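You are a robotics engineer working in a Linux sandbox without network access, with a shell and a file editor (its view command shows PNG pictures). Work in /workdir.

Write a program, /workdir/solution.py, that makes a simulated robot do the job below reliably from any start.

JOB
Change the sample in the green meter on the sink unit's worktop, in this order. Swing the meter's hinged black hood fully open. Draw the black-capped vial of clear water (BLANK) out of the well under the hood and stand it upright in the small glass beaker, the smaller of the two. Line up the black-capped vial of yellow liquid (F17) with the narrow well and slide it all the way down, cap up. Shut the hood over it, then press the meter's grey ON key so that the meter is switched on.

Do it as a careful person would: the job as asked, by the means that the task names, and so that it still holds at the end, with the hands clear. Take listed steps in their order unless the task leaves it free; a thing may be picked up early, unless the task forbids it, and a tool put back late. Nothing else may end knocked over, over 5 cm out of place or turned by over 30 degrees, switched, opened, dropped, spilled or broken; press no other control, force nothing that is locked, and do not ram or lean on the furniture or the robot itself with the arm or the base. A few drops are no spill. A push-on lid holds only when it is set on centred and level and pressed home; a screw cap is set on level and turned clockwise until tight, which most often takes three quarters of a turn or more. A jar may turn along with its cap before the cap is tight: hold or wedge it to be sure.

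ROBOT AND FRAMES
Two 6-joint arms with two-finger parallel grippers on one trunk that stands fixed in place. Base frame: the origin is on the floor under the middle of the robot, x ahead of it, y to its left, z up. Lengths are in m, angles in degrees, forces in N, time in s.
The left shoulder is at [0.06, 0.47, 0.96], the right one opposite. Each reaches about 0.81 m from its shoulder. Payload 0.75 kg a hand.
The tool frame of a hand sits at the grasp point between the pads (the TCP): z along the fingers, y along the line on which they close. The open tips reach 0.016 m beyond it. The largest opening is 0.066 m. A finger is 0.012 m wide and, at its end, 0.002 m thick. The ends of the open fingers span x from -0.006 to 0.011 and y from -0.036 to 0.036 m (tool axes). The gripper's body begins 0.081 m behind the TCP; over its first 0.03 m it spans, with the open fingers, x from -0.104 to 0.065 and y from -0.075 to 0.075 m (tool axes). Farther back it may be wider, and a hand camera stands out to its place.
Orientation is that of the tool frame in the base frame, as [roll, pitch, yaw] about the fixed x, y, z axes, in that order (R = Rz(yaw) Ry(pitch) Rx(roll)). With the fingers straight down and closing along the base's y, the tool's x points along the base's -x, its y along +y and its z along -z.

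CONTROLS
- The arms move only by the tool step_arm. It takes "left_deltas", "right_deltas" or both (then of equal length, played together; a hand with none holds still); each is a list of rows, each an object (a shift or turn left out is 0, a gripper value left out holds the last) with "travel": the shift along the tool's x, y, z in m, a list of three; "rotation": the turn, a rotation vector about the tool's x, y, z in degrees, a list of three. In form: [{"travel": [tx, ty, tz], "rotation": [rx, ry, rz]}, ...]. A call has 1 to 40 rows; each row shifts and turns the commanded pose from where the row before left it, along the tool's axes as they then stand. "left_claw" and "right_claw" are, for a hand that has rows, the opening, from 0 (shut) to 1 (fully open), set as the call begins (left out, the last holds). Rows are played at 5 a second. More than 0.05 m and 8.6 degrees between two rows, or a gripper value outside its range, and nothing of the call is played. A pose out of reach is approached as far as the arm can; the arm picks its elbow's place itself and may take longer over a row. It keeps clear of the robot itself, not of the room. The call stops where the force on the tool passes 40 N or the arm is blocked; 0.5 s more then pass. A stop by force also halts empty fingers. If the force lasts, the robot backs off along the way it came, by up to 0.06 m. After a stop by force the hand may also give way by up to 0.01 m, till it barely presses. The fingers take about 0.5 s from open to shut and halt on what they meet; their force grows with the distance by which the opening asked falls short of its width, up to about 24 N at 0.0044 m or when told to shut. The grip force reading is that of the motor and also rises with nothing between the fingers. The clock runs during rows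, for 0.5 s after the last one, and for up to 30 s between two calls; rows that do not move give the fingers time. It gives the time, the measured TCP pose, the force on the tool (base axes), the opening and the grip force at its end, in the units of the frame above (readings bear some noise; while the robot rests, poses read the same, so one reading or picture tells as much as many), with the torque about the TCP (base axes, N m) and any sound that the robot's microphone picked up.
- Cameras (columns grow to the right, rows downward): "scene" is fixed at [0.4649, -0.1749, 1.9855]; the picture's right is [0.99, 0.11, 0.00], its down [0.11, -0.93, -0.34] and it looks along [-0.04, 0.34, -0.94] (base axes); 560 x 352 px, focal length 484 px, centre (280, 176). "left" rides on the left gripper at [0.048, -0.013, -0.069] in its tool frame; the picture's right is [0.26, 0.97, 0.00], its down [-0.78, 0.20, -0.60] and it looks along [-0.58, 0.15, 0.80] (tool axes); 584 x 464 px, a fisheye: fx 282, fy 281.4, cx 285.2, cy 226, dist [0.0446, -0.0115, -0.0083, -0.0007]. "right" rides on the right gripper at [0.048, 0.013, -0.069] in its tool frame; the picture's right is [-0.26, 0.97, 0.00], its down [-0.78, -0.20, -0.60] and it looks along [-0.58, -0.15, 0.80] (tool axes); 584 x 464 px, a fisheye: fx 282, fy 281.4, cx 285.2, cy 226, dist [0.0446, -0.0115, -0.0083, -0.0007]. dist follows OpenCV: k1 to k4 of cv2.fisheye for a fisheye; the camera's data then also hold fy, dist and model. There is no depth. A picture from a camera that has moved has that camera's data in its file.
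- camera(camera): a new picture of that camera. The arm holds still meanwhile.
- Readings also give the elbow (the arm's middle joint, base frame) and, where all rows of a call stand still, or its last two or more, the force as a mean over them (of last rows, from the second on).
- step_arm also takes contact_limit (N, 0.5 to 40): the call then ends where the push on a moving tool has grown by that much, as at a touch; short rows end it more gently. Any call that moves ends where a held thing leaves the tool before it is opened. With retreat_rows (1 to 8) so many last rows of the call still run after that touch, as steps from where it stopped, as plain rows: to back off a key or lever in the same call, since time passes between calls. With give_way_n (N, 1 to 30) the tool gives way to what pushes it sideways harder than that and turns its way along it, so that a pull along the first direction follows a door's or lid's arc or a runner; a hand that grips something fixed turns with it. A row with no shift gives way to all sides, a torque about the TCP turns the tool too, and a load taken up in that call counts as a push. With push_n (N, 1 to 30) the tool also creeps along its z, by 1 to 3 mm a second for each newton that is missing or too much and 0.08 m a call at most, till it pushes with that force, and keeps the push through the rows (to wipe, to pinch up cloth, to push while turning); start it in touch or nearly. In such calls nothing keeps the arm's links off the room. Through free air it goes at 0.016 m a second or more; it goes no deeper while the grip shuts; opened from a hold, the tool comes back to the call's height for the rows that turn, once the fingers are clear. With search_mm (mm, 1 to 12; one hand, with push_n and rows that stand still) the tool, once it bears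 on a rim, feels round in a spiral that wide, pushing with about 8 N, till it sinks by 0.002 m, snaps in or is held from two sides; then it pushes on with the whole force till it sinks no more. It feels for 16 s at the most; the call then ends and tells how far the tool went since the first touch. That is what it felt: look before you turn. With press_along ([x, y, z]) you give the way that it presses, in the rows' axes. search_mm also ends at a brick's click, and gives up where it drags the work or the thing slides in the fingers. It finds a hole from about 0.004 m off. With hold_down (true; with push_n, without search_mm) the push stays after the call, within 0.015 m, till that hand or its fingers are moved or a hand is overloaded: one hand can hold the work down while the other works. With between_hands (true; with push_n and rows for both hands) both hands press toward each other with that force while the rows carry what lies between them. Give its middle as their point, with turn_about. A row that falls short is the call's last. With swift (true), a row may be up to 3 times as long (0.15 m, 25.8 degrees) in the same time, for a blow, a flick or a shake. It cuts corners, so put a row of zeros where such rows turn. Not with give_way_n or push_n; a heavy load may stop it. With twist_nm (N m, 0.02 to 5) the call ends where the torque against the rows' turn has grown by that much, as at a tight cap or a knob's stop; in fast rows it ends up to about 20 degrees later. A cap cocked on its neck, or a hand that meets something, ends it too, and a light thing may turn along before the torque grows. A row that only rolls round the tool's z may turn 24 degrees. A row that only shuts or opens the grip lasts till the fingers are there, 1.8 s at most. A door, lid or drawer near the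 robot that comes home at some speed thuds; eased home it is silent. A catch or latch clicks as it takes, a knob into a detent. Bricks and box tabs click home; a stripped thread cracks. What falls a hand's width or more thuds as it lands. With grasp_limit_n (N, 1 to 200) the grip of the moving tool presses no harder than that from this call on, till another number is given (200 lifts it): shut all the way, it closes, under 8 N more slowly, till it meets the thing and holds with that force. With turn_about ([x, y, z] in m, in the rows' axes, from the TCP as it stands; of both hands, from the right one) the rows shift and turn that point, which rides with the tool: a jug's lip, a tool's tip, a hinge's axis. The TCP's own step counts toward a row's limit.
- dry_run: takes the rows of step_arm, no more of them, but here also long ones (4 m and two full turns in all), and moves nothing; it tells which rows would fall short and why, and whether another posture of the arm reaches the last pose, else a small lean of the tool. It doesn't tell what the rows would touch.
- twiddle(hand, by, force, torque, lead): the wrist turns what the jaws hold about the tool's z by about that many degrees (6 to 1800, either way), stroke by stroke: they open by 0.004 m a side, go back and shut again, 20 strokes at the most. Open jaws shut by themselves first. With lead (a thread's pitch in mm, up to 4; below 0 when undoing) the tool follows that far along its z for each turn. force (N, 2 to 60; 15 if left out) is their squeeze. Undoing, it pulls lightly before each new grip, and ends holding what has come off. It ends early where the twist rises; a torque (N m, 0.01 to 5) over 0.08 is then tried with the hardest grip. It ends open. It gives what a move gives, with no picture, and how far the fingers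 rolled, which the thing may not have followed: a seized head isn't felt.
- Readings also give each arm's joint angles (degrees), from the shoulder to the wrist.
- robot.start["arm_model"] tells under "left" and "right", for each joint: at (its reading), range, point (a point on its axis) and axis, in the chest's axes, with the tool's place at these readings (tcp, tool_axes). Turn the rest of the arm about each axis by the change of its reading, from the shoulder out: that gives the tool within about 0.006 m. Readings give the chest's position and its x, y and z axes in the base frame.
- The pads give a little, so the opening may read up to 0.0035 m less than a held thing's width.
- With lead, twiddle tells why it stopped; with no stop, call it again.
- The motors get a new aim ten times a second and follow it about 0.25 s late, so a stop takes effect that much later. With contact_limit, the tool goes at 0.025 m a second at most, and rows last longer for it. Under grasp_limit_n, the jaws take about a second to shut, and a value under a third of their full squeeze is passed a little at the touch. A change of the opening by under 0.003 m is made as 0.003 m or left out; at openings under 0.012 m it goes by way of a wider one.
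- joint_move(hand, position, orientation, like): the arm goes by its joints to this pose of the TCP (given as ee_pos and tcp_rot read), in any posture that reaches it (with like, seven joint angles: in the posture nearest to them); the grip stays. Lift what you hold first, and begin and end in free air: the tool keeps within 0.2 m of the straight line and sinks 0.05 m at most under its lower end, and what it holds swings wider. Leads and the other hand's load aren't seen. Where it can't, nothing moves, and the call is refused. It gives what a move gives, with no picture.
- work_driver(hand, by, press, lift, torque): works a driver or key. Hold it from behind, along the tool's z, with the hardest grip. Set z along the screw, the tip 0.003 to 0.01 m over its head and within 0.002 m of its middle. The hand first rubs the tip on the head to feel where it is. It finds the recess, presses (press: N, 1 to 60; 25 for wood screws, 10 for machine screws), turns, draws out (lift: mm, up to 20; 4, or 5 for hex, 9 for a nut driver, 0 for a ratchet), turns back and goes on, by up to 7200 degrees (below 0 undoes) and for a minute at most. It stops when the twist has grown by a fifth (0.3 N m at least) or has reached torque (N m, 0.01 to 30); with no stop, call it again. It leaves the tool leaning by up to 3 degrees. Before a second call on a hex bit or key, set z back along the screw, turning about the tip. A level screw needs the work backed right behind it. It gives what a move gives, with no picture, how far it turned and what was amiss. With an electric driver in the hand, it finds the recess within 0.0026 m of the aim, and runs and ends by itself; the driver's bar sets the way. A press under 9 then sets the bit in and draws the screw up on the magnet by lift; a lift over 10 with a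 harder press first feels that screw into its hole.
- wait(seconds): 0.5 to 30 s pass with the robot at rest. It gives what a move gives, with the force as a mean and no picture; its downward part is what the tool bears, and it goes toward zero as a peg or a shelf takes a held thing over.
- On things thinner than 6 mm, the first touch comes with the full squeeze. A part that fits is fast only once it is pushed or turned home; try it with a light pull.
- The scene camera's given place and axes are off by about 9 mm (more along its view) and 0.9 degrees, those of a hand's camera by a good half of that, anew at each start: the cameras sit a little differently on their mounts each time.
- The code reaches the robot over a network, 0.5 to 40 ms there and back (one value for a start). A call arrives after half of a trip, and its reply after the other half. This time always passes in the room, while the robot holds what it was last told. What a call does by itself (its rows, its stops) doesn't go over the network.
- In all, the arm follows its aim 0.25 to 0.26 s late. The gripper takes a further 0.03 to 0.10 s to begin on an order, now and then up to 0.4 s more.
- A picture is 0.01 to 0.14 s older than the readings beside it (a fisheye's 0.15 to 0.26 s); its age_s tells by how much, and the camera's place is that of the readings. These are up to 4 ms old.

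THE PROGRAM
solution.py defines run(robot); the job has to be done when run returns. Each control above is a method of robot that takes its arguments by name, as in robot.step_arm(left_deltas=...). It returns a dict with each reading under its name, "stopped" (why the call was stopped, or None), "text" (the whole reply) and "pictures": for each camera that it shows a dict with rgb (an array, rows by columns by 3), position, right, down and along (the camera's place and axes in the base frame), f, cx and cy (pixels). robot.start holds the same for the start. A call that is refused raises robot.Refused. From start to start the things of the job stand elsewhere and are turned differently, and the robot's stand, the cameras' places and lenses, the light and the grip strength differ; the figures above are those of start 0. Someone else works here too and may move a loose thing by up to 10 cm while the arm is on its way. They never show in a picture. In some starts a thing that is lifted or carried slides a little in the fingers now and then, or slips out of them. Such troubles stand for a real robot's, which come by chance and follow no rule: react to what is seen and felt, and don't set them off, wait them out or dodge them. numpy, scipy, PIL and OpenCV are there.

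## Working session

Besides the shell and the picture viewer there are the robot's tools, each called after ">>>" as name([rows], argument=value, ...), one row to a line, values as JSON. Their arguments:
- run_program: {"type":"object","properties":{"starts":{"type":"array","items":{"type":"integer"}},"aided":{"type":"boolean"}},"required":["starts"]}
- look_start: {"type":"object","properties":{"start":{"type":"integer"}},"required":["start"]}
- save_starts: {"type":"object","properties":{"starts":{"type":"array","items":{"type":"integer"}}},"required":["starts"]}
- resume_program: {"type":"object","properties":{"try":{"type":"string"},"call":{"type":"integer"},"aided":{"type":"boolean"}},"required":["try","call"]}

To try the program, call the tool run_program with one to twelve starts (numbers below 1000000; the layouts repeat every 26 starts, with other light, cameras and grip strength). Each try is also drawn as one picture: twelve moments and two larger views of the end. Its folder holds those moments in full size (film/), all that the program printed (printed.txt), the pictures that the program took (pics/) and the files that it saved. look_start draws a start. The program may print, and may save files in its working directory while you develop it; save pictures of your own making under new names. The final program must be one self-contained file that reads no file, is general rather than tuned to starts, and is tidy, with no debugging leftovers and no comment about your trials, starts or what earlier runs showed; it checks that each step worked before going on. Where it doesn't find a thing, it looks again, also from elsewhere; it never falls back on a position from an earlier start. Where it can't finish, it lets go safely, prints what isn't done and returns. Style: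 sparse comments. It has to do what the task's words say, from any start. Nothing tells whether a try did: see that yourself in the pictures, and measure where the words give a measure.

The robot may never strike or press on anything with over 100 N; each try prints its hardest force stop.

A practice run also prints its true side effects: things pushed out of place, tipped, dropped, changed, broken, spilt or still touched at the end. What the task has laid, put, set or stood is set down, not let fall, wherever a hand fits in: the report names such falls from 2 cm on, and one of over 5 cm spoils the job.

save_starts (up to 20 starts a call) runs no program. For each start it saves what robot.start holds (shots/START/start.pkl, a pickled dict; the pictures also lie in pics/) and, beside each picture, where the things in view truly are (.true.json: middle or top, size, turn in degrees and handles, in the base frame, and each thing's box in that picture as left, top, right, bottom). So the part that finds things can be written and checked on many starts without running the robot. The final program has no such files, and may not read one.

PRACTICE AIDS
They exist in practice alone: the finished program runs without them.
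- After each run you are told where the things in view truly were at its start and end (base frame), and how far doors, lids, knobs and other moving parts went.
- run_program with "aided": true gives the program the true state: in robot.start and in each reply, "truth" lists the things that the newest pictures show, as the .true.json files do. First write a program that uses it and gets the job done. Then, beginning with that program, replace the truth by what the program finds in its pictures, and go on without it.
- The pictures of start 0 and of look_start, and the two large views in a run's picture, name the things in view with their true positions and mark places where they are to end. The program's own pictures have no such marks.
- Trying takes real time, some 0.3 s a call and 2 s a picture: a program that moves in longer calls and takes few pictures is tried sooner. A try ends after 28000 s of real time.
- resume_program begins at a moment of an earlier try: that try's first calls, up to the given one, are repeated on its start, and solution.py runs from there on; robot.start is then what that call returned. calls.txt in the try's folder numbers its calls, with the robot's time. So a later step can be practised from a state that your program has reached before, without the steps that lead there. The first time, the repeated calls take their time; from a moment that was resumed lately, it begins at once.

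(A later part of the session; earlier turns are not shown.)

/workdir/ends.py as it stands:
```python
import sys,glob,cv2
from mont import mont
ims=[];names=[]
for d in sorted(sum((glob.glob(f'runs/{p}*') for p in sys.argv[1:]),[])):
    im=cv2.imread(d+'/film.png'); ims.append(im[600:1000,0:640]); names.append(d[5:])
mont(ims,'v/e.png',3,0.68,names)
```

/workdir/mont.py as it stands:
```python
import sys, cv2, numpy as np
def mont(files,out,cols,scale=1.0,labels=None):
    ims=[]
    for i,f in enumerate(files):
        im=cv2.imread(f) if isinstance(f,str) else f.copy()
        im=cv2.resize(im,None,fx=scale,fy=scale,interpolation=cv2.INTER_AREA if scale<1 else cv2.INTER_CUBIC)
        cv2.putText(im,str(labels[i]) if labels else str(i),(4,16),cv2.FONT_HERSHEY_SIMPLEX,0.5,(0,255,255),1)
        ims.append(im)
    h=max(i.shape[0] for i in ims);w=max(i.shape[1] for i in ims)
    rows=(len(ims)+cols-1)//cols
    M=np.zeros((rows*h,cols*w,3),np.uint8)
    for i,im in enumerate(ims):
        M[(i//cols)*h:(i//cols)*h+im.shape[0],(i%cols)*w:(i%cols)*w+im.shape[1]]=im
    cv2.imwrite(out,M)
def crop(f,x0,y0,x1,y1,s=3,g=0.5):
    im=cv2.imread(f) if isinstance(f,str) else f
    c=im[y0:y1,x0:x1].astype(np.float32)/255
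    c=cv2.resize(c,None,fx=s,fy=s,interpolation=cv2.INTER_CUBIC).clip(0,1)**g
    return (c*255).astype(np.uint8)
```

View /workdir/v/e.png

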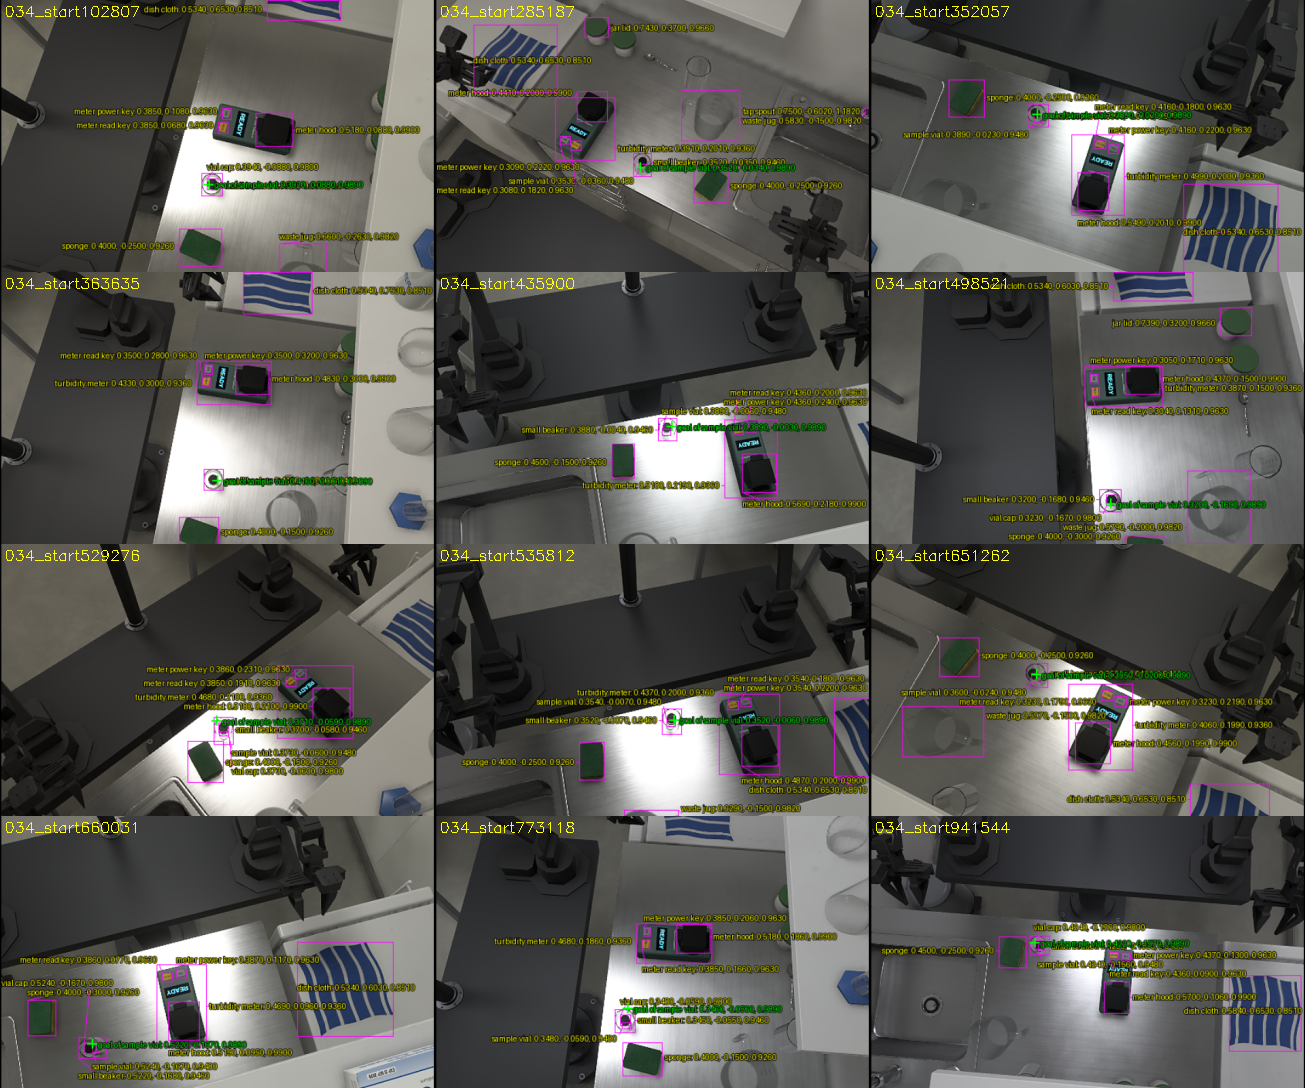

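>>> run_program(starts=[913135,306385,224463,977713,668941,927058,723344,403402,424394,191757,479581,708048])

```text
start 913135: the program ran to its end; ended at 234 s after 162 calls; force stops 0; side effects: none; picture: runs/035_start913135/film.png
truly, at the start (base frame, m): meter hood middle [0.518, 0.251, 0.99], turned to -0.0 degrees (shut 0.0, open 100.0); small beaker middle [0.516, -0.092, 0.946], turned -70.0 degrees; sample vial middle [0.5, 0.101, 0.945], turned 90.0 degrees; meter power key middle [0.385, 0.271, 0.963], slid to -0.0 (shut 0.0, open 0.002); meter read key middle [0.385, 0.231, 0.963], slid to -0.0 (shut 0.0, open 0.002); turbidity meter middle [0.467, 0.251, 0.936], turned 0.0 degrees; vial cap middle [0.5, 0.101, 0.977], turned 90.0 degrees; sponge middle [0.4, -0.1, 0.926]
truly, at the end (base frame, m): meter hood middle [0.518, 0.251, 0.99], turned to -0.0 degrees (shut 0.0, open 100.0); sample vial middle [0.519, -0.092, 0.948], turned 47.0 degrees; small beaker middle [0.516, -0.092, 0.946], turned -70.0 degrees; meter power key middle [0.386, 0.272, 0.963], slid to -0.0 (shut 0.0, open 0.002); meter read key middle [0.385, 0.232, 0.963], slid to -0.0 (shut 0.0, open 0.002); turbidity meter middle [0.468, 0.252, 0.936], turned 0.0 degrees; tap spout middle [0.75, -0.452, 1.182], turned to 0.0 degrees (shut 0.0, open 60.0); spray bottle trigger middle [0.566, -0.833, 1.135], turned to -0.0 degrees (shut 0.0, open 20.0); sponge middle [0.4, -0.1, 0.926]; vial cap middle [0.519, -0.092, 0.98], turned 47.0 degrees
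truly, parts that move: meter hood turns from 0 (shut) to 100 (open) degrees: -0 at the start, -0 to 100 on the way, -0 at the end; meter power key slides from 0 (shut) to 2 (open) mm: -0 at the start, -0 to 2 on the way, -0 at the end; meter read key slides from 0 (shut) to 2 (open) mm: -0 at the start, -0 to -0 on the way, -0 at the end; top sink unit drawer slides from 0 (shut) to 475 (open) mm: 0 at the start, 0 to 0 on the way, 0 at the end; tap spout turns from 0 (shut) to 60 (open) degrees: 0 at the start, 0 to 0 on the way, 0 at the end; spray bottle trigger turns from 0 (shut) to 20 (open) degrees: -0 at the start, -0 to -0 on the way, -0 at the end; second sink unit drawer slides from 0 (shut) to 475 (open) mm: 0 at the start, 0 to 0 on the way, 0 at the end

start 306385: the program ran to its end; ended at 190 s after 132 calls; force stops 0; side effects: none; picture: runs/035_start306385/film.png
truly, at the start (base frame, m): meter hood middle [0.481, 0.3, 0.99], turned to -0.0 degrees (shut 0.0, open 100.0); small beaker middle [0.338, 0.051, 0.946], turned 11.0 degrees; sample vial middle [0.463, 0.15, 0.945], turned 90.0 degrees; meter power key middle [0.348, 0.32, 0.963], slid to -0.0 (shut 0.0, open 0.002); meter read key middle [0.348, 0.28, 0.963], slid to -0.0 (shut 0.0, open 0.002); turbidity meter middle [0.43, 0.3, 0.936], turned 0.0 degrees; vial cap middle [0.463, 0.15, 0.977], turned 90.0 degrees; sponge middle [0.4, -0.15, 0.926]
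truly, at the end (base frame, m): meter hood middle [0.482, 0.3, 0.99], turned to -0.0 degrees (shut 0.0, open 100.0); sample vial middle [0.342, 0.045, 0.948], turned 55.0 degrees; small beaker middle [0.339, 0.049, 0.946], turned 10.0 degrees; meter power key middle [0.349, 0.32, 0.963], slid to -0.0 (shut 0.0, open 0.002); meter read key middle [0.349, 0.28, 0.963], slid to -0.0 (shut 0.0, open 0.002); turbidity meter middle [0.431, 0.3, 0.936], turned 0.0 degrees; sponge middle [0.4, -0.15, 0.926]; tap spout middle [0.75, -0.502, 1.182], turned to 0.0 degrees (shut 0.0, open 60.0)
truly, parts that move: meter hood turns from 0 (shut) to 100 (open) degrees: -0 at the start, -0 to 100 on the way, -0 at the end; meter power key slides from 0 (shut) to 2 (open) mm: -0 at the start, -0 to 2 on the way, -0 at the end; meter read key slides from 0 (shut) to 2 (open) mm: -0 at the start, -0 to -0 on the way, -0 at the end; tap spout turns from 0 (shut) to 60 (open) degrees: 0 at the start, 0 to 0 on the way, 0 at the end; top sink unit drawer slides from 0 (shut) to 475 (open) mm: 0 at the start, 0 to 0 on the way, 0 at the end; second sink unit drawer slides from 0 (shut) to 475 (open) mm: 0 at the start, 0 to 0 on the way, 0 at the end

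start 224463: the program ran to its end; ended at 252 s after 168 calls; force stops 0; side effects: none; picture: runs/035_start224463/film.png
truly, at the start (base frame, m): meter hood middle [0.476, 0.05, 0.99], turned to -0.0 degrees (shut 0.0, open 100.0); small beaker middle [0.384, -0.101, 0.946], turned 144.0 degrees; sample vial middle [0.458, -0.1, 0.945], turned 90.0 degrees; meter power key middle [0.343, 0.07, 0.963], slid to -0.0 (shut 0.0, open 0.002); meter read key middle [0.343, 0.03, 0.963], slid to -0.0 (shut 0.0, open 0.002); vial cap middle [0.458, -0.1, 0.977], turned 90.0 degrees; turbidity meter middle [0.425, 0.05, 0.936], turned 0.0 degrees; sponge middle [0.4, -0.4, 0.926]; waste jug middle [0.618, -0.3, 0.982], turned 100.0 degrees
truly, at the end (base frame, m): meter hood middle [0.476, 0.05, 0.99], turned to -0.0 degrees (shut 0.0, open 100.0); sample vial middle [0.386, -0.102, 0.948], turned 74.0 degrees; small beaker middle [0.384, -0.101, 0.946], turned 144.0 degrees; meter power key middle [0.343, 0.071, 0.963], slid to -0.0 (shut 0.0, open 0.002); sponge middle [0.4, -0.4, 0.926]; dish cloth middle [0.534, 0.503, 0.851], its own corners [[0.665, 0.379, 0.851], [0.662, 0.617, 0.853], [0.419, 0.618, 0.851], [0.422, 0.381, 0.852]], 100% lying open; waste jug middle [0.618, -0.3, 0.982], turned 100.0 degrees; vial cap middle [0.386, -0.102, 0.98], turned 74.0 degrees
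truly, parts that move: meter hood turns from 0 (shut) to 100 (open) degrees: -0 at the start, -0 to 100 on the way, -0 at the end; meter power key slides from 0 (shut) to 2 (open) mm: -0 at the start, -0 to 2 on the way, -0 at the end; meter read key slides from 0 (shut) to 2 (open) mm: -0 at the start, -0 to -0 on the way, -0 at the end; top sink unit drawer slides from 0 (shut) to 475 (open) mm: 0 at the start, 0 to 0 on the way, 0 at the end; second sink unit drawer slides from 0 (shut) to 475 (open) mm: 0 at the start, 0 to 0 on the way, 0 at the end

start 977713: the program ran to its end; ended at 231 s after 162 calls; force stops 0; side effects: none; picture: runs/035_start977713/film.png
truly, at the start (base frame, m): meter hood middle [0.518, 0.192, 0.99], turned to -0.0 degrees (shut 0.0, open 100.0); small beaker middle [0.571, 0.049, 0.946], turned -163.0 degrees; meter power key middle [0.385, 0.212, 0.963], slid to -0.0 (shut 0.0, open 0.002); meter read key middle [0.385, 0.172, 0.963], slid to -0.0 (shut 0.0, open 0.002); sponge middle [0.4, -0.3, 0.926]; turbidity meter middle [0.467, 0.192, 0.936], turned 0.0 degrees; vial cap middle [0.5, 0.042, 0.977], turned 90.0 degrees
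truly, at the end (base frame, m): meter hood middle [0.518, 0.193, 0.99], turned to 0.0 degrees (shut 0.0, open 100.0); small beaker middle [0.571, 0.049, 0.946], turned -163.0 degrees; meter power key middle [0.386, 0.215, 0.963], slid to -0.0 (shut 0.0, open 0.002); sponge middle [0.4, -0.3, 0.926]; meter read key middle [0.385, 0.175, 0.963], slid to -0.0 (shut 0.0, open 0.002); turbidity meter middle [0.468, 0.194, 0.936], turned -1.0 degrees; dish cloth middle [0.534, 0.603, 0.851], its own corners [[0.665, 0.479, 0.851], [0.662, 0.717, 0.853], [0.419, 0.718, 0.851], [0.422, 0.481, 0.852]], 100% lying open; tap spout middle [0.75, -0.652, 1.182], turned to 0.0 degrees (shut 0.0, open 60.0)
truly, parts that move: meter hood turns from 0 (shut) to 100 (open) degrees: -0 at the start, -0 to 100 on the way, 0 at the end; meter power key slides from 0 (shut) to 2 (open) mm: -0 at the start, -0 to 2 on the way, -0 at the end; meter read key slides from 0 (shut) to 2 (open) mm: -0 at the start, -0 to -0 on the way, -0 at the end; tap spout turns from 0 (shut) to 60 (open) degrees: 0 at the start, 0 to 0 on the way, 0 at the end; top sink unit drawer slides from 0 (shut) to 475 (open) mm: 0 at the start, 0 to 0 on the way, 0 at the end; second sink unit drawer slides from 0 (shut) to 475 (open) mm: 0 at the start, 0 to 0 on the way, 0 at the end

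start 668941: the program ran to its end; ended at 190 s after 127 calls; force stops 0; side effects: none; picture: runs/035_start668941/film.png
truly, at the start (base frame, m): meter hood middle [0.447, 0.25, 0.99], turned to -0.0 degrees (shut 0.0, open 100.0); small beaker middle [0.374, 0.08, 0.946], turned -88.0 degrees; sample vial middle [0.429, 0.1, 0.945], turned 90.0 degrees; meter power key middle [0.314, 0.27, 0.963], slid to -0.0 (shut 0.0, open 0.002); meter read key middle [0.314, 0.23, 0.963], slid to -0.0 (shut 0.0, open 0.002); turbidity meter middle [0.396, 0.25, 0.936], turned 0.0 degrees; vial cap middle [0.429, 0.1, 0.977], turned 90.0 degrees; sponge middle [0.4, -0.2, 0.926]
truly, at the end (base frame, m): meter hood middle [0.447, 0.25, 0.99], turned to 0.0 degrees (shut 0.0, open 100.0); sample vial middle [0.376, 0.079, 0.948], turned 68.0 degrees; small beaker middle [0.374, 0.081, 0.946], turned -88.0 degrees; meter power key middle [0.314, 0.27, 0.963], slid to -0.0 (shut 0.0, open 0.002); meter read key middle [0.314, 0.23, 0.963], slid to -0.0 (shut 0.0, open 0.002); turbidity meter middle [0.397, 0.25, 0.936], turned 0.0 degrees; sponge middle [0.4, -0.2, 0.926]; tap spout middle [0.75, -0.552, 1.182], turned to 0.0 degrees (shut 0.0, open 60.0); dish cloth middle [0.534, 0.703, 0.851], its own corners [[0.665, 0.579, 0.851], [0.662, 0.817, 0.853], [0.419, 0.818, 0.851], [0.422, 0.581, 0.852]], 100% lying open; vial cap middle [0.376, 0.079, 0.98], turned 68.0 degrees; jar lid middle [0.749, 0.42, 0.966], turned 90.0 degrees; dry yeast jar middle [0.749, 0.42, 0.94], turned 90.0 degrees
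truly, parts that move: meter hood turns from 0 (shut) to 100 (open) degrees: -0 at the start, -0 to 100 on the way, 0 at the end; meter power key slides from 0 (shut) to 2 (open) mm: -0 at the start, -0 to 2 on the way, -0 at the end; meter read key slides from 0 (shut) to 2 (open) mm: -0 at the start, -0 to -0 on the way, -0 at the end; tap spout turns from 0 (shut) to 60 (open) degrees: 0 at the start, 0 to 0 on the way, 0 at the end; top sink unit drawer slides from 0 (shut) to 475 (open) mm: 0 at the start, 0 to 0 on the way, 0 at the end; second sink unit drawer slides from 0 (shut) to 475 (open) mm: 0 at the start, 0 to 0 on the way, 0 at the end

start 927058: the program ran to its end; ended at 245 s after 162 calls; force stops 0; side effects: none; picture: runs/035_start927058/film.png
truly, at the start (base frame, m): meter hood middle [0.518, 0.095, 0.99], turned to -0.0 degrees (shut 0.0, open 100.0); small beaker middle [0.381, -0.056, 0.946], turned -15.0 degrees; sample vial middle [0.5, -0.055, 0.945], turned 90.0 degrees; meter well top [0.52, 0.095, 0.922], turned 0.0 degrees; meter power key middle [0.385, 0.115, 0.963], slid to -0.0 (shut 0.0, open 0.002); sponge middle [0.4, -0.3, 0.926]; dish cloth middle [0.534, 0.603, 0.851], its own corners [[0.665, 0.479, 0.851], [0.662, 0.717, 0.853], [0.419, 0.718, 0.851], [0.422, 0.481, 0.852]], 100% lying open
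truly, at the end (base frame, m): meter hood middle [0.517, 0.095, 0.99], turned to -0.0 degrees (shut 0.0, open 100.0); sample vial middle [0.382, -0.056, 0.948], turned 70.0 degrees; small beaker middle [0.381, -0.056, 0.946], turned -15.0 degrees; meter power key middle [0.384, 0.117, 0.963], slid to -0.0 (shut 0.0, open 0.002); sponge middle [0.4, -0.3, 0.926]; dish cloth middle [0.534, 0.603, 0.851], its own corners [[0.665, 0.479, 0.851], [0.662, 0.717, 0.853], [0.419, 0.718, 0.851], [0.422, 0.481, 0.852]], 100% lying open; waste jug middle [0.66, -0.255, 0.982], turned 100.0 degrees; tap spout middle [0.75, -0.652, 1.182], turned to 0.0 degrees (shut 0.0, open 60.0); meter read key middle [0.384, 0.077, 0.963], slid to -0.0 (shut 0.0, open 0.002); turbidity meter middle [0.467, 0.096, 0.936], turned -1.0 degrees; vial cap middle [0.382, -0.056, 0.98], turned 70.0 degrees
truly, parts that move: meter hood turns from 0 (shut) to 100 (open) degrees: -0 at the start, -0 to 100 on the way, -0 at the end; meter power key slides from 0 (shut) to 2 (open) mm: -0 at the start, -0 to 2 on the way, -0 at the end; meter read key slides from 0 (shut) to 2 (open) mm: -0 at the start, -0 to -0 on the way, -0 at the end; tap spout turns from 0 (shut) to 60 (open) degrees: 0 at the start, 0 to 0 on the way, 0 at the end; top sink unit drawer slides from 0 (shut) to 475 (open) mm: 0 at the start, 0 to 0 on the way, 0 at the end; second sink unit drawer slides from 0 (shut) to 475 (open) mm: 0 at the start, 0 to 0 on the way, 0 at the end

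start 723344: the program ran to its end; ended at 192 s after 132 calls; force stops 0; side effects: none; picture: runs/035_start723344/film.png
truly, at the start (base frame, m): meter hood middle [0.518, 0.208, 0.99], turned to -0.0 degrees (shut 0.0, open 100.0); small beaker middle [0.392, 0.066, 0.946], turned 117.0 degrees; sample vial middle [0.5, 0.058, 0.945], turned 90.0 degrees; meter power key middle [0.385, 0.228, 0.963], slid to -0.0 (shut 0.0, open 0.002); meter read key middle [0.385, 0.188, 0.963], slid to -0.0 (shut 0.0, open 0.002); turbidity meter middle [0.467, 0.208, 0.936], turned 0.0 degrees; vial cap middle [0.5, 0.058, 0.977], turned 90.0 degrees; sponge middle [0.4, -0.2, 0.926]
truly, at the end (base frame, m): meter hood middle [0.518, 0.209, 0.99], turned to -0.0 degrees (shut 0.0, open 100.0); sample vial middle [0.394, 0.064, 0.948], turned 68.0 degrees; small beaker middle [0.392, 0.066, 0.946], turned 116.0 degrees; meter power key middle [0.386, 0.231, 0.963], slid to -0.0 (shut 0.0, open 0.002); meter read key middle [0.386, 0.191, 0.963], slid to -0.0 (shut 0.0, open 0.002); turbidity meter middle [0.468, 0.209, 0.936], turned -1.0 degrees; sponge middle [0.4, -0.2, 0.926]; tap spout middle [0.75, -0.552, 1.182], turned to 0.0 degrees (shut 0.0, open 60.0); dish cloth middle [0.534, 0.703, 0.851], its own corners [[0.665, 0.579, 0.851], [0.662, 0.817, 0.853], [0.419, 0.818, 0.851], [0.422, 0.581, 0.852]], 100% lying open; vial cap middle [0.394, 0.064, 0.98], turned 68.0 degrees
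truly, parts that move: meter hood turns from 0 (shut) to 100 (open) degrees: -0 at the start, -0 to 100 on the way, -0 at the end; meter power key slides from 0 (shut) to 2 (open) mm: -0 at the start, -0 to 2 on the way, -0 at the end; meter read key slides from 0 (shut) to 2 (open) mm: -0 at the start, -0 to -0 on the way, -0 at the end; tap spout turns from 0 (shut) to 60 (open) degrees: 0 at the start, 0 to 0 on the way, 0 at the end; top sink unit drawer slides from 0 (shut) to 475 (open) mm: 0 at the start, 0 to 0 on the way, 0 at the end; second sink unit drawer slides from 0 (shut) to 475 (open) mm: 0 at the start, 0 to 0 on the way, 0 at the end

start 403402: the program ran to its end; ended at 192 s after 134 calls; force stops 0; side effects: none; picture: runs/035_start403402/film.png
truly, at the start (base frame, m): meter hood middle [0.518, -0.121, 0.99], turned to -0.0 degrees (shut 0.0, open 100.0); small beaker middle [0.413, -0.272, 0.946], turned -16.0 degrees; sample vial middle [0.5, -0.271, 0.945], turned 90.0 degrees; meter power key middle [0.385, -0.101, 0.963], slid to -0.0 (shut 0.0, open 0.002); meter read key middle [0.385, -0.141, 0.963], slid to -0.0 (shut 0.0, open 0.002); vial cap middle [0.5, -0.271, 0.977], turned 90.0 degrees; turbidity meter middle [0.468, -0.121, 0.936], turned 0.0 degrees; sponge middle [0.4, -0.5, 0.926]; dish cloth middle [0.534, 0.403, 0.851], its own corners [[0.665, 0.279, 0.851], [0.662, 0.517, 0.853], [0.418, 0.518, 0.851], [0.422, 0.281, 0.852]], 100% lying open
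truly, at the end (base frame, m): meter hood middle [0.517, -0.122, 0.99], turned to -0.0 degrees (shut 0.0, open 100.0); sample vial middle [0.416, -0.27, 0.948], turned 83.0 degrees; small beaker middle [0.413, -0.272, 0.946], turned -15.0 degrees; meter well top [0.52, -0.122, 0.922], turned 0.0 degrees; meter power key middle [0.385, -0.101, 0.963], slid to -0.0 (shut 0.0, open 0.002); sponge middle [0.4, -0.5, 0.926]; vial cap middle [0.416, -0.27, 0.98], turned 83.0 degrees; waste jug middle [0.661, -0.47, 0.982], turned 100.0 degrees; dish cloth middle [0.534, 0.403, 0.851], its own corners [[0.665, 0.279, 0.851], [0.662, 0.517, 0.853], [0.418, 0.518, 0.851], [0.422, 0.281, 0.852]], 100% lying open; meter read key middle [0.385, -0.141, 0.963], slid to -0.0 (shut 0.0, open 0.002); turbidity meter middle [0.467, -0.121, 0.936], turned 0.0 degrees
truly, parts that move: meter hood turns from 0 (shut) to 100 (open) degrees: -0 at the start, -0 to 100 on the way, -0 at the end; meter power key slides from 0 (shut) to 2 (open) mm: -0 at the start, -0 to 2 on the way, -0 at the end; meter read key slides from 0 (shut) to 2 (open) mm: -0 at the start, -0 to -0 on the way, -0 at the end; top sink unit drawer slides from 0 (shut) to 475 (open) mm: 0 at the start, 0 to 0 on the way, 0 at the end; second sink unit drawer slides from 0 (shut) to 475 (open) mm: 0 at the start, 0 to 0 on the way, 0 at the end

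start 424394: the program ran to its end; ended at 195 s after 129 calls; force stops 0; side effects: none; picture: runs/035_start424394/film.png
truly, at the start (base frame, m): meter hood middle [0.518, 0.159, 0.99], turned to -0.0 degrees (shut 0.0, open 100.0); small beaker middle [0.344, -0.054, 0.946], turned -119.0 degrees; sample vial middle [0.5, 0.009, 0.945], turned 90.0 degrees; meter well top [0.52, 0.159, 0.922], turned 0.0 degrees; meter power key middle [0.385, 0.179, 0.963], slid to -0.0 (shut 0.0, open 0.002); meter read key middle [0.385, 0.139, 0.963], slid to -0.0 (shut 0.0, open 0.002); turbidity meter middle [0.467, 0.159, 0.936], turned 0.0 degrees; vial cap middle [0.5, 0.009, 0.977], turned 90.0 degrees; sponge middle [0.4, -0.2, 0.926]; top sink unit drawer middle [0.525, 0.178, 0.787], slid to 0.0 (shut 0.0, open 0.475)
truly, at the end (base frame, m): meter hood middle [0.516, 0.16, 0.99], turned to -0.0 degrees (shut 0.0, open 100.0); sample vial middle [0.343, -0.056, 0.948], turned 74.0 degrees; small beaker middle [0.344, -0.054, 0.946], turned -119.0 degrees; meter power key middle [0.383, 0.18, 0.963], slid to -0.0 (shut 0.0, open 0.002); sponge middle [0.4, -0.2, 0.926]; meter read key middle [0.383, 0.14, 0.963], slid to -0.0 (shut 0.0, open 0.002); turbidity meter middle [0.466, 0.16, 0.936], turned 0.0 degrees; tap spout middle [0.75, -0.552, 1.182], turned to 0.0 degrees (shut 0.0, open 60.0); dish cloth middle [0.534, 0.703, 0.851], its own corners [[0.665, 0.579, 0.851], [0.662, 0.817, 0.853], [0.419, 0.818, 0.851], [0.422, 0.581, 0.852]], 100% lying open; waste jug middle [0.66, -0.191, 0.982], turned 100.0 degrees; vial cap middle [0.343, -0.056, 0.98], turned 74.0 degrees
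truly, parts that move: meter hood turns from 0 (shut) to 100 (open) degrees: -0 at the start, -0 to 100 on the way, -0 at the end; meter power key slides from 0 (shut) to 2 (open) mm: -0 at the start, -0 to 2 on the way, -0 at the end; meter read key slides from 0 (shut) to 2 (open) mm: -0 at the start, -0 to -0 on the way, -0 at the end; top sink unit drawer slides from 0 (shut) to 475 (open) mm: 0 at the start, 0 to 0 on the way, 0 at the end; tap spout turns from 0 (shut) to 60 (open) degrees: 0 at the start, 0 to 0 on the way, 0 at the end; second sink unit drawer slides from 0 (shut) to 475 (open) mm: 0 at the start, 0 to 0 on the way, 0 at the end

start 191757: the program ran to its end; ended at 250 s after 162 calls; force stops 0; side effects: none; picture: runs/035_start191757/film.png
truly, at the start (base frame, m): meter hood middle [0.518, 0.057, 0.99], turned to -0.0 degrees (shut 0.0, open 100.0); small beaker middle [0.344, -0.114, 0.946], turned 167.0 degrees; sample vial middle [0.5, -0.093, 0.945], turned 90.0 degrees; meter power key middle [0.385, 0.077, 0.963], slid to -0.0 (shut 0.0, open 0.002); meter read key middle [0.385, 0.037, 0.963], slid to -0.0 (shut 0.0, open 0.002); vial cap middle [0.5, -0.093, 0.977], turned 90.0 degrees; turbidity meter middle [0.467, 0.057, 0.936], turned 0.0 degrees; sponge middle [0.4, -0.3, 0.926]
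truly, at the end (base frame, m): meter hood middle [0.519, 0.057, 0.99], turned to 0.0 degrees (shut 0.0, open 100.0); sample vial middle [0.345, -0.116, 0.948], turned 78.0 degrees; small beaker middle [0.344, -0.114, 0.946], turned 167.0 degrees; meter power key middle [0.386, 0.08, 0.963], slid to -0.0 (shut 0.0, open 0.002); sponge middle [0.4, -0.3, 0.926]; dish cloth middle [0.534, 0.603, 0.851], its own corners [[0.665, 0.479, 0.851], [0.662, 0.717, 0.853], [0.419, 0.718, 0.851], [0.422, 0.481, 0.852]], 100% lying open; vial cap middle [0.345, -0.116, 0.98], turned 78.0 degrees; waste jug middle [0.66, -0.293, 0.982], turned 100.0 degrees; tap spout middle [0.75, -0.652, 1.182], turned to 0.0 degrees (shut 0.0, open 60.0)
truly, parts that move: meter hood turns from 0 (shut) to 100 (open) degrees: -0 at the start, -0 to 100 on the way, 0 at the end; meter power key slides from 0 (shut) to 2 (open) mm: -0 at the start, -0 to 2 on the way, -0 at the end; meter read key slides from 0 (shut) to 2 (open) mm: -0 at the start, -0 to -0 on the way, -0 at the end; top sink unit drawer slides from 0 (shut) to 475 (open) mm: 0 at the start, 0 to 0 on the way, 0 at the end; tap spout turns from 0 (shut) to 60 (open) degrees: 0 at the start, 0 to 0 on the way, 0 at the end; second sink unit drawer slides from 0 (shut) to 475 (open) mm: 0 at the start, 0 to 0 on the way, 0 at the end

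start 479581: the program ran to its end; ended at 237 s after 164 calls; force stops 0; side effects: none; picture: runs/035_start479581/film.png
truly, at the start (base frame, m): meter hood middle [0.518, 0.109, 0.99], turned to -0.0 degrees (shut 0.0, open 100.0); small beaker middle [0.422, -0.158, 0.946], turned 26.0 degrees; sample vial middle [0.5, -0.041, 0.945], turned 90.0 degrees; meter power key middle [0.385, 0.129, 0.963], slid to -0.0 (shut 0.0, open 0.002); meter read key middle [0.385, 0.089, 0.963], slid to -0.0 (shut 0.0, open 0.002); sponge middle [0.4, -0.3, 0.926]; turbidity meter middle [0.467, 0.109, 0.936], turned 0.0 degrees; vial cap middle [0.5, -0.041, 0.977], turned 90.0 degrees
truly, at the end (base frame, m): meter hood middle [0.518, 0.109, 0.99], turned to -0.0 degrees (shut 0.0, open 100.0); sample vial middle [0.424, -0.156, 0.948], turned 62.0 degrees; small beaker middle [0.422, -0.158, 0.946], turned 26.0 degrees; meter power key middle [0.385, 0.129, 0.963], slid to -0.0 (shut 0.0, open 0.002); sponge middle [0.4, -0.3, 0.926]; vial cap middle [0.424, -0.156, 0.98], turned 62.0 degrees; dish cloth middle [0.534, 0.603, 0.851], its own corners [[0.665, 0.479, 0.851], [0.662, 0.717, 0.853], [0.419, 0.718, 0.851], [0.422, 0.481, 0.852]], 100% lying open; meter read key middle [0.385, 0.089, 0.963], slid to -0.0 (shut 0.0, open 0.002); waste jug middle [0.66, -0.242, 0.982], turned 100.0 degrees; turbidity meter middle [0.467, 0.109, 0.936], turned 0.0 degrees; tap spout middle [0.75, -0.652, 1.182], turned to 0.0 degrees (shut 0.0, open 60.0)
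truly, parts that move: meter hood turns from 0 (shut) to 100 (open) degrees: -0 at the start, -0 to 100 on the way, -0 at the end; meter power key slides from 0 (shut) to 2 (open) mm: -0 at the start, -0 to 2 on the way, -0 at the end; meter read key slides from 0 (shut) to 2 (open) mm: -0 at the start, -0 to -0 on the way, -0 at the end; tap spout turns from 0 (shut) to 60 (open) degrees: 0 at the start, 0 to 0 on the way, 0 at the end; top sink unit drawer slides from 0 (shut) to 475 (open) mm: 0 at the start, 0 to 0 on the way, 0 at the end; second sink unit drawer slides from 0 (shut) to 475 (open) mm: 0 at the start, 0 to 0 on the way, 0 at the end

start 708048: the program ran to its end; ended at 242 s after 163 calls; force stops 0; side effects: none; picture: runs/035_start708048/film.png
truly, at the start (base frame, m): meter hood middle [0.518, 0.158, 0.99], turned to -0.0 degrees (shut 0.0, open 100.0); small beaker middle [0.577, -0.046, 0.946], turned 156.0 degrees; sample vial middle [0.5, 0.008, 0.945], turned 90.0 degrees; meter power key middle [0.385, 0.178, 0.963], slid to -0.0 (shut 0.0, open 0.002); meter read key middle [0.385, 0.138, 0.963], slid to -0.0 (shut 0.0, open 0.002); turbidity meter middle [0.467, 0.158, 0.936], turned 0.0 degrees; vial cap middle [0.5, 0.008, 0.977], turned 90.0 degrees; sponge middle [0.4, -0.2, 0.926]; top sink unit drawer middle [0.525, 0.178, 0.787], slid to 0.0 (shut 0.0, open 0.475)
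truly, at the end (base frame, m): meter hood middle [0.518, 0.158, 0.99], turned to -0.0 degrees (shut 0.0, open 100.0); sample vial middle [0.577, -0.044, 0.948], turned 69.0 degrees; small beaker middle [0.577, -0.046, 0.946], turned 156.0 degrees; meter power key middle [0.385, 0.178, 0.963], slid to -0.0 (shut 0.0, open 0.002); sponge middle [0.4, -0.2, 0.926]; meter read key middle [0.385, 0.138, 0.963], slid to -0.0 (shut 0.0, open 0.002); turbidity meter middle [0.468, 0.158, 0.936], turned 0.0 degrees; tap spout middle [0.75, -0.552, 1.182], turned to 0.0 degrees (shut 0.0, open 60.0); dish cloth middle [0.534, 0.703, 0.851], its own corners [[0.665, 0.579, 0.851], [0.662, 0.817, 0.853], [0.419, 0.818, 0.851], [0.422, 0.581, 0.852]], 100% lying open; waste jug middle [0.66, -0.193, 0.982], turned 100.0 degrees
truly, parts that move: meter hood turns from 0 (shut) to 100 (open) degrees: -0 at the start, -0 to 100 on the way, -0 at the end; meter power key slides from 0 (shut) to 2 (open) mm: -0 at the start, -0 to 2 on the way, -0 at the end; meter read key slides from 0 (shut) to 2 (open) mm: -0 at the start, -0 to -0 on the way, -0 at the end; top sink unit drawer slides from 0 (shut) to 475 (open) mm: 0 at the start, 0 to 0 on the way, 0 at the end; tap spout turns from 0 (shut) to 60 (open) degrees: 0 at the start, 0 to 0 on the way, 0 at the end; second sink unit drawer slides from 0 (shut) to 475 (open) mm: 0 at the start, 0 to 0 on the way, 0 at the end
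```

```bash
cd /workdir && cat runs/035*/printed.txt | wc -c; python ends.py 035; ls runs/035_start977713/pics | grep png | tail -22; tail -50 runs/035_start977713/calls.txt | tr '\n' ';'; md5sum solution.py runs/035_start977713/solution.py
```

```text
0
115_left.png
117_left.png
119_left.png
123_left.png
124_scene.png
126_left.png
132_left.png
139_left.png
141_left.png
143_left.png
145_left.png
148_left.png
151_left.png
153_left.png
155_left.png
159_left.png
161_left.png
173_left.png
175_left.png
179_left.png
181_left.png
187_left.png
113 154.4 s step_arm;114 155.8 s step_arm;115 157.1 s step_arm;116 158.4 s step_arm;117 159.8 s step_arm;118 159.8 s camera;119 162.4 s step_arm;120 162.4 s camera;121 164.5 s step_arm;122 164.5 s camera;123 166.7 s step_arm;124 166.8 s camera;125 168.8 s step_arm;126 168.8 s camera;127 170.5 s step_arm;128 172.4 s step_arm;129 172.5 s camera;130 174.4 s step_arm;131 174.5 s camera;132 176.7 s step_arm;133 176.7 s camera;134 179.3 s step_arm;135 182.3 s step_arm;136 182.3 s camera;137 184.4 s step_arm;138 184.4 s camera;139 186.2 s step_arm;140 187.6 s step_arm;141 189.7 s step_arm;142 196.6 s step_arm;143 200.4 s step_arm;144 201.9 s step_arm;145 203.7 s step_arm;146 205.2 s step_arm;147 208.2 s step_arm;148 208.2 s camera;149 210.2 s step_arm;150 210.2 s camera;151 214.4 s step_arm;152 216.4 s step_arm;153 216.4 s camera;154 218.4 s step_arm;155 218.4 s camera;156 220.1 s step_arm;157 222.0 s step_arm;158 223.8 s step_arm;159 225.7 s step_arm;160 225.7 s camera;161 227.8 s step_arm;162 230.6 s step_arm;7dcbd0253fdafa1e3dfb6e2989a6a8b4  solution.py
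7dcbd0253fdafa1e3dfb6e2989a6a8b4  runs/035_start977713/solution.py
```

View /workdir/v/e.png

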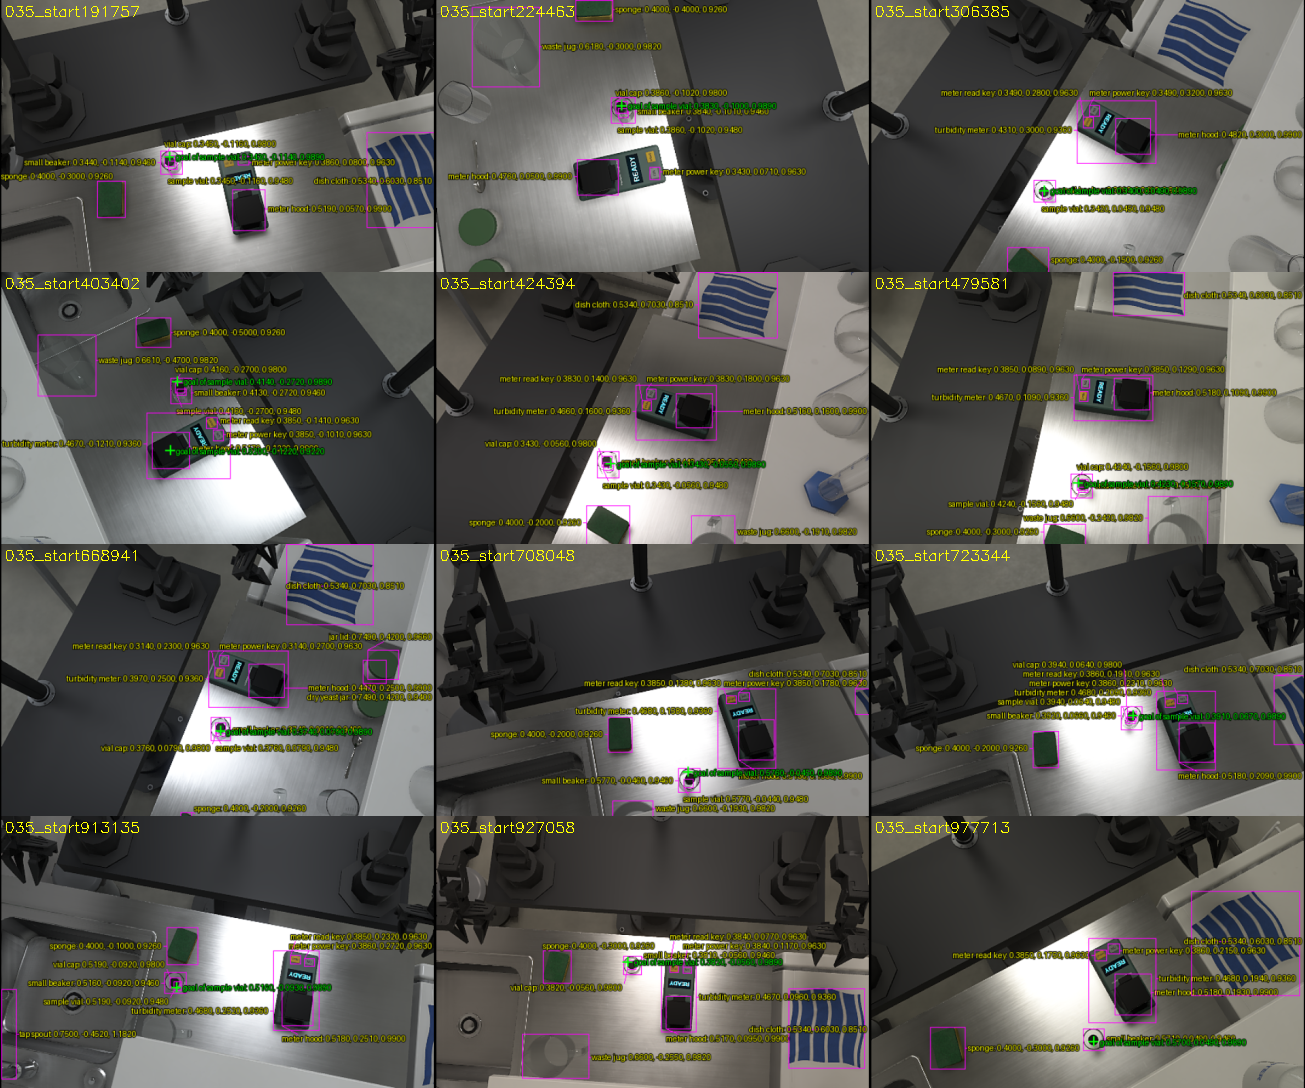

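```bash
cd /workdir && cat > wells.py <<'E'
import sys,glob,cv2,numpy as np
tiles=[]
for d in sorted(sum((glob.glob(f'runs/{p}*') for p in sys.argv[1:]),[])):
    ps=sorted(p for p in glob.glob(d+'/pics/*.png') if 'scene' not in p)
    im=cv2.imread(ps[-8]); im=np.clip(255*(im/255.)**0.7,0,255).astype(np.uint8)
    im=cv2.resize(im[20:320,140:440],(260,260)); cv2.putText(im,d[5:],(3,14),0,0.45,(0,255,255),1); tiles.append(im)
cv2.imwrite('v/w.png',np.vstack([np.hstack(tiles[i:i+6]) for i in range(0,len(tiles),6)]))
E
python wells.py 034 035; for d in runs/034* runs/035*; do echo -n "${d#runs/}: "; grep -c camera $d/calls.txt; done | tr '\n' ' '
```

```text
034_start102807: 50 034_start285187: 50 034_start352057: 50 034_start363635: 50 034_start435900: 50 034_start498521: 66 034_start529276: 50 034_start535812: 50 034_start651262: 50 034_start660031: 79 034_start773118: 50 034_start941544: 79 035_start191757: 66 035_start224463: 67 035_start306385: 51 035_start403402: 50 035_start424394: 50 035_start479581: 66 035_start668941: 50 035_start708048: 67 035_start723344: 50 035_start913135: 67 035_start927058: 66 035_start977713: 64 
```

View /workdir/v/w.png

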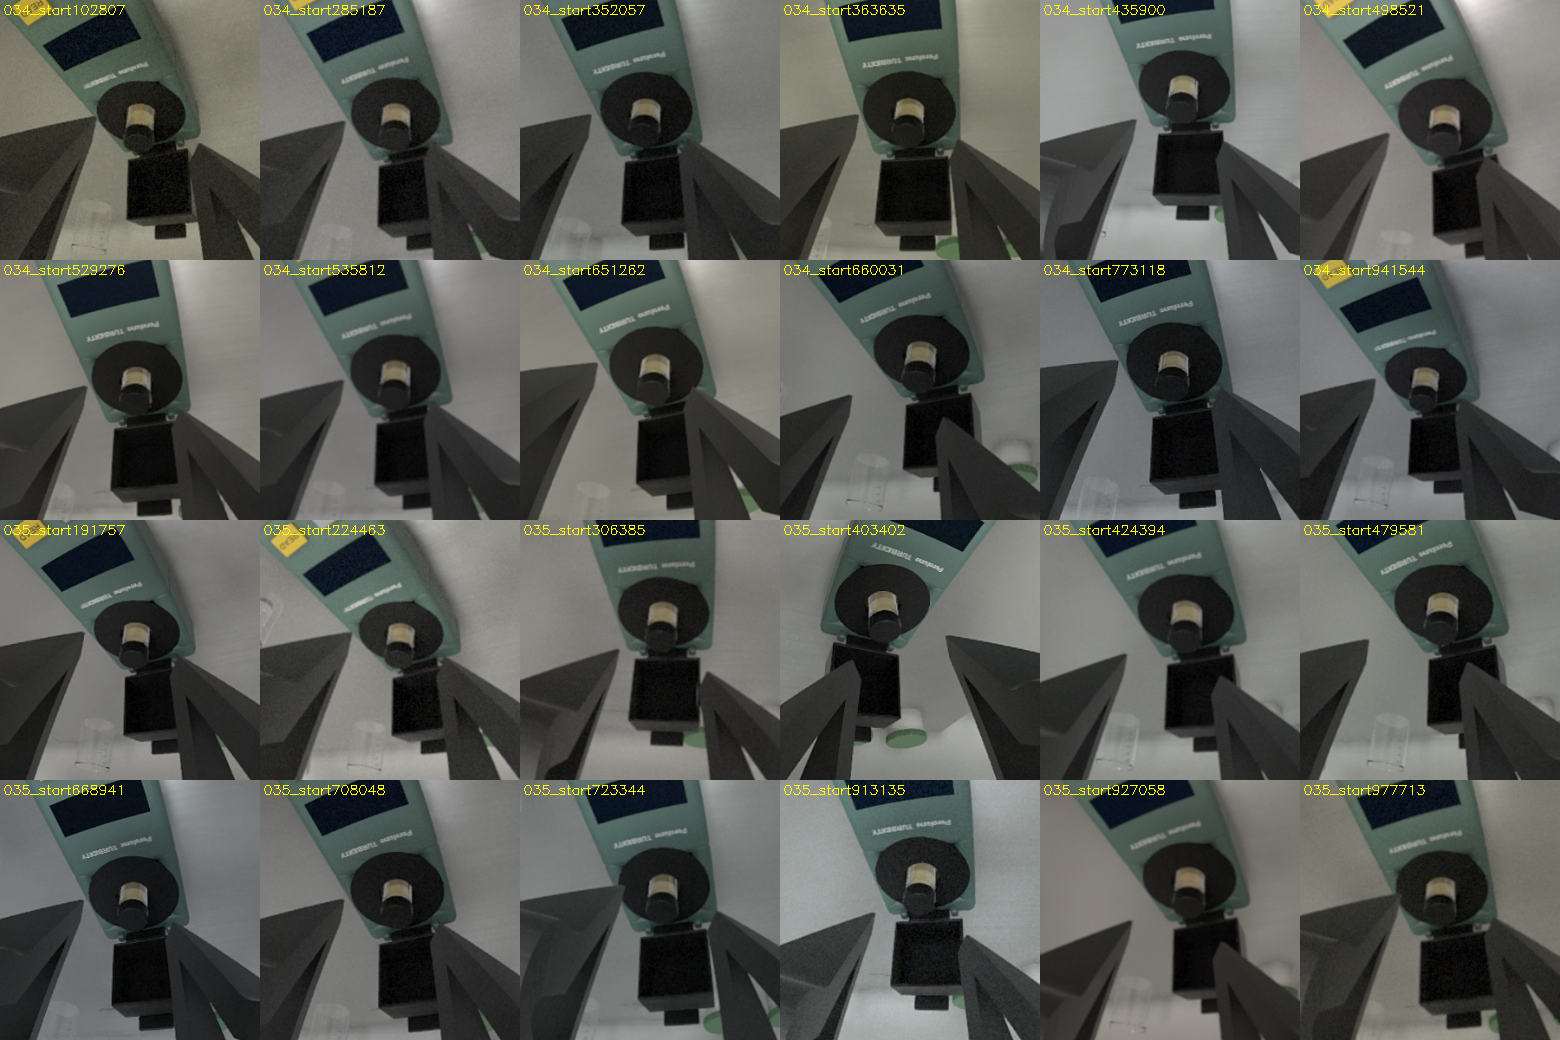

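```bash
cd /workdir && python - <<'E'
import glob,cv2,numpy as np
for k,d in enumerate(['runs/034_start660031','runs/034_start941544']):
    ps=sorted(glob.glob(d+'/pics/*.png'))
    ps=[p for p in ps if not p.split('/')[-1].startswith('000')][10:-7]
    tiles=[]
    for p in ps:
        im=cv2.imread(p); im=np.clip(255*(im/255.)**0.7,0,255).astype(np.uint8)
        if 'scene' not in p: im=im[20:320,140:440]
        im=cv2.resize(im,(140,140)); cv2.putText(im,p.split('/')[-1][:-4],(3,12),0,0.4,(0,255,255),1); tiles.append(im)
    while len(tiles)%11: tiles.append(np.zeros_like(im))
    cv2.imwrite(f'v/r{k}.png',np.vstack([np.hstack(tiles[i:i+11]) for i in range(0,len(tiles),11)]))
E
```

```text
(no output)
```

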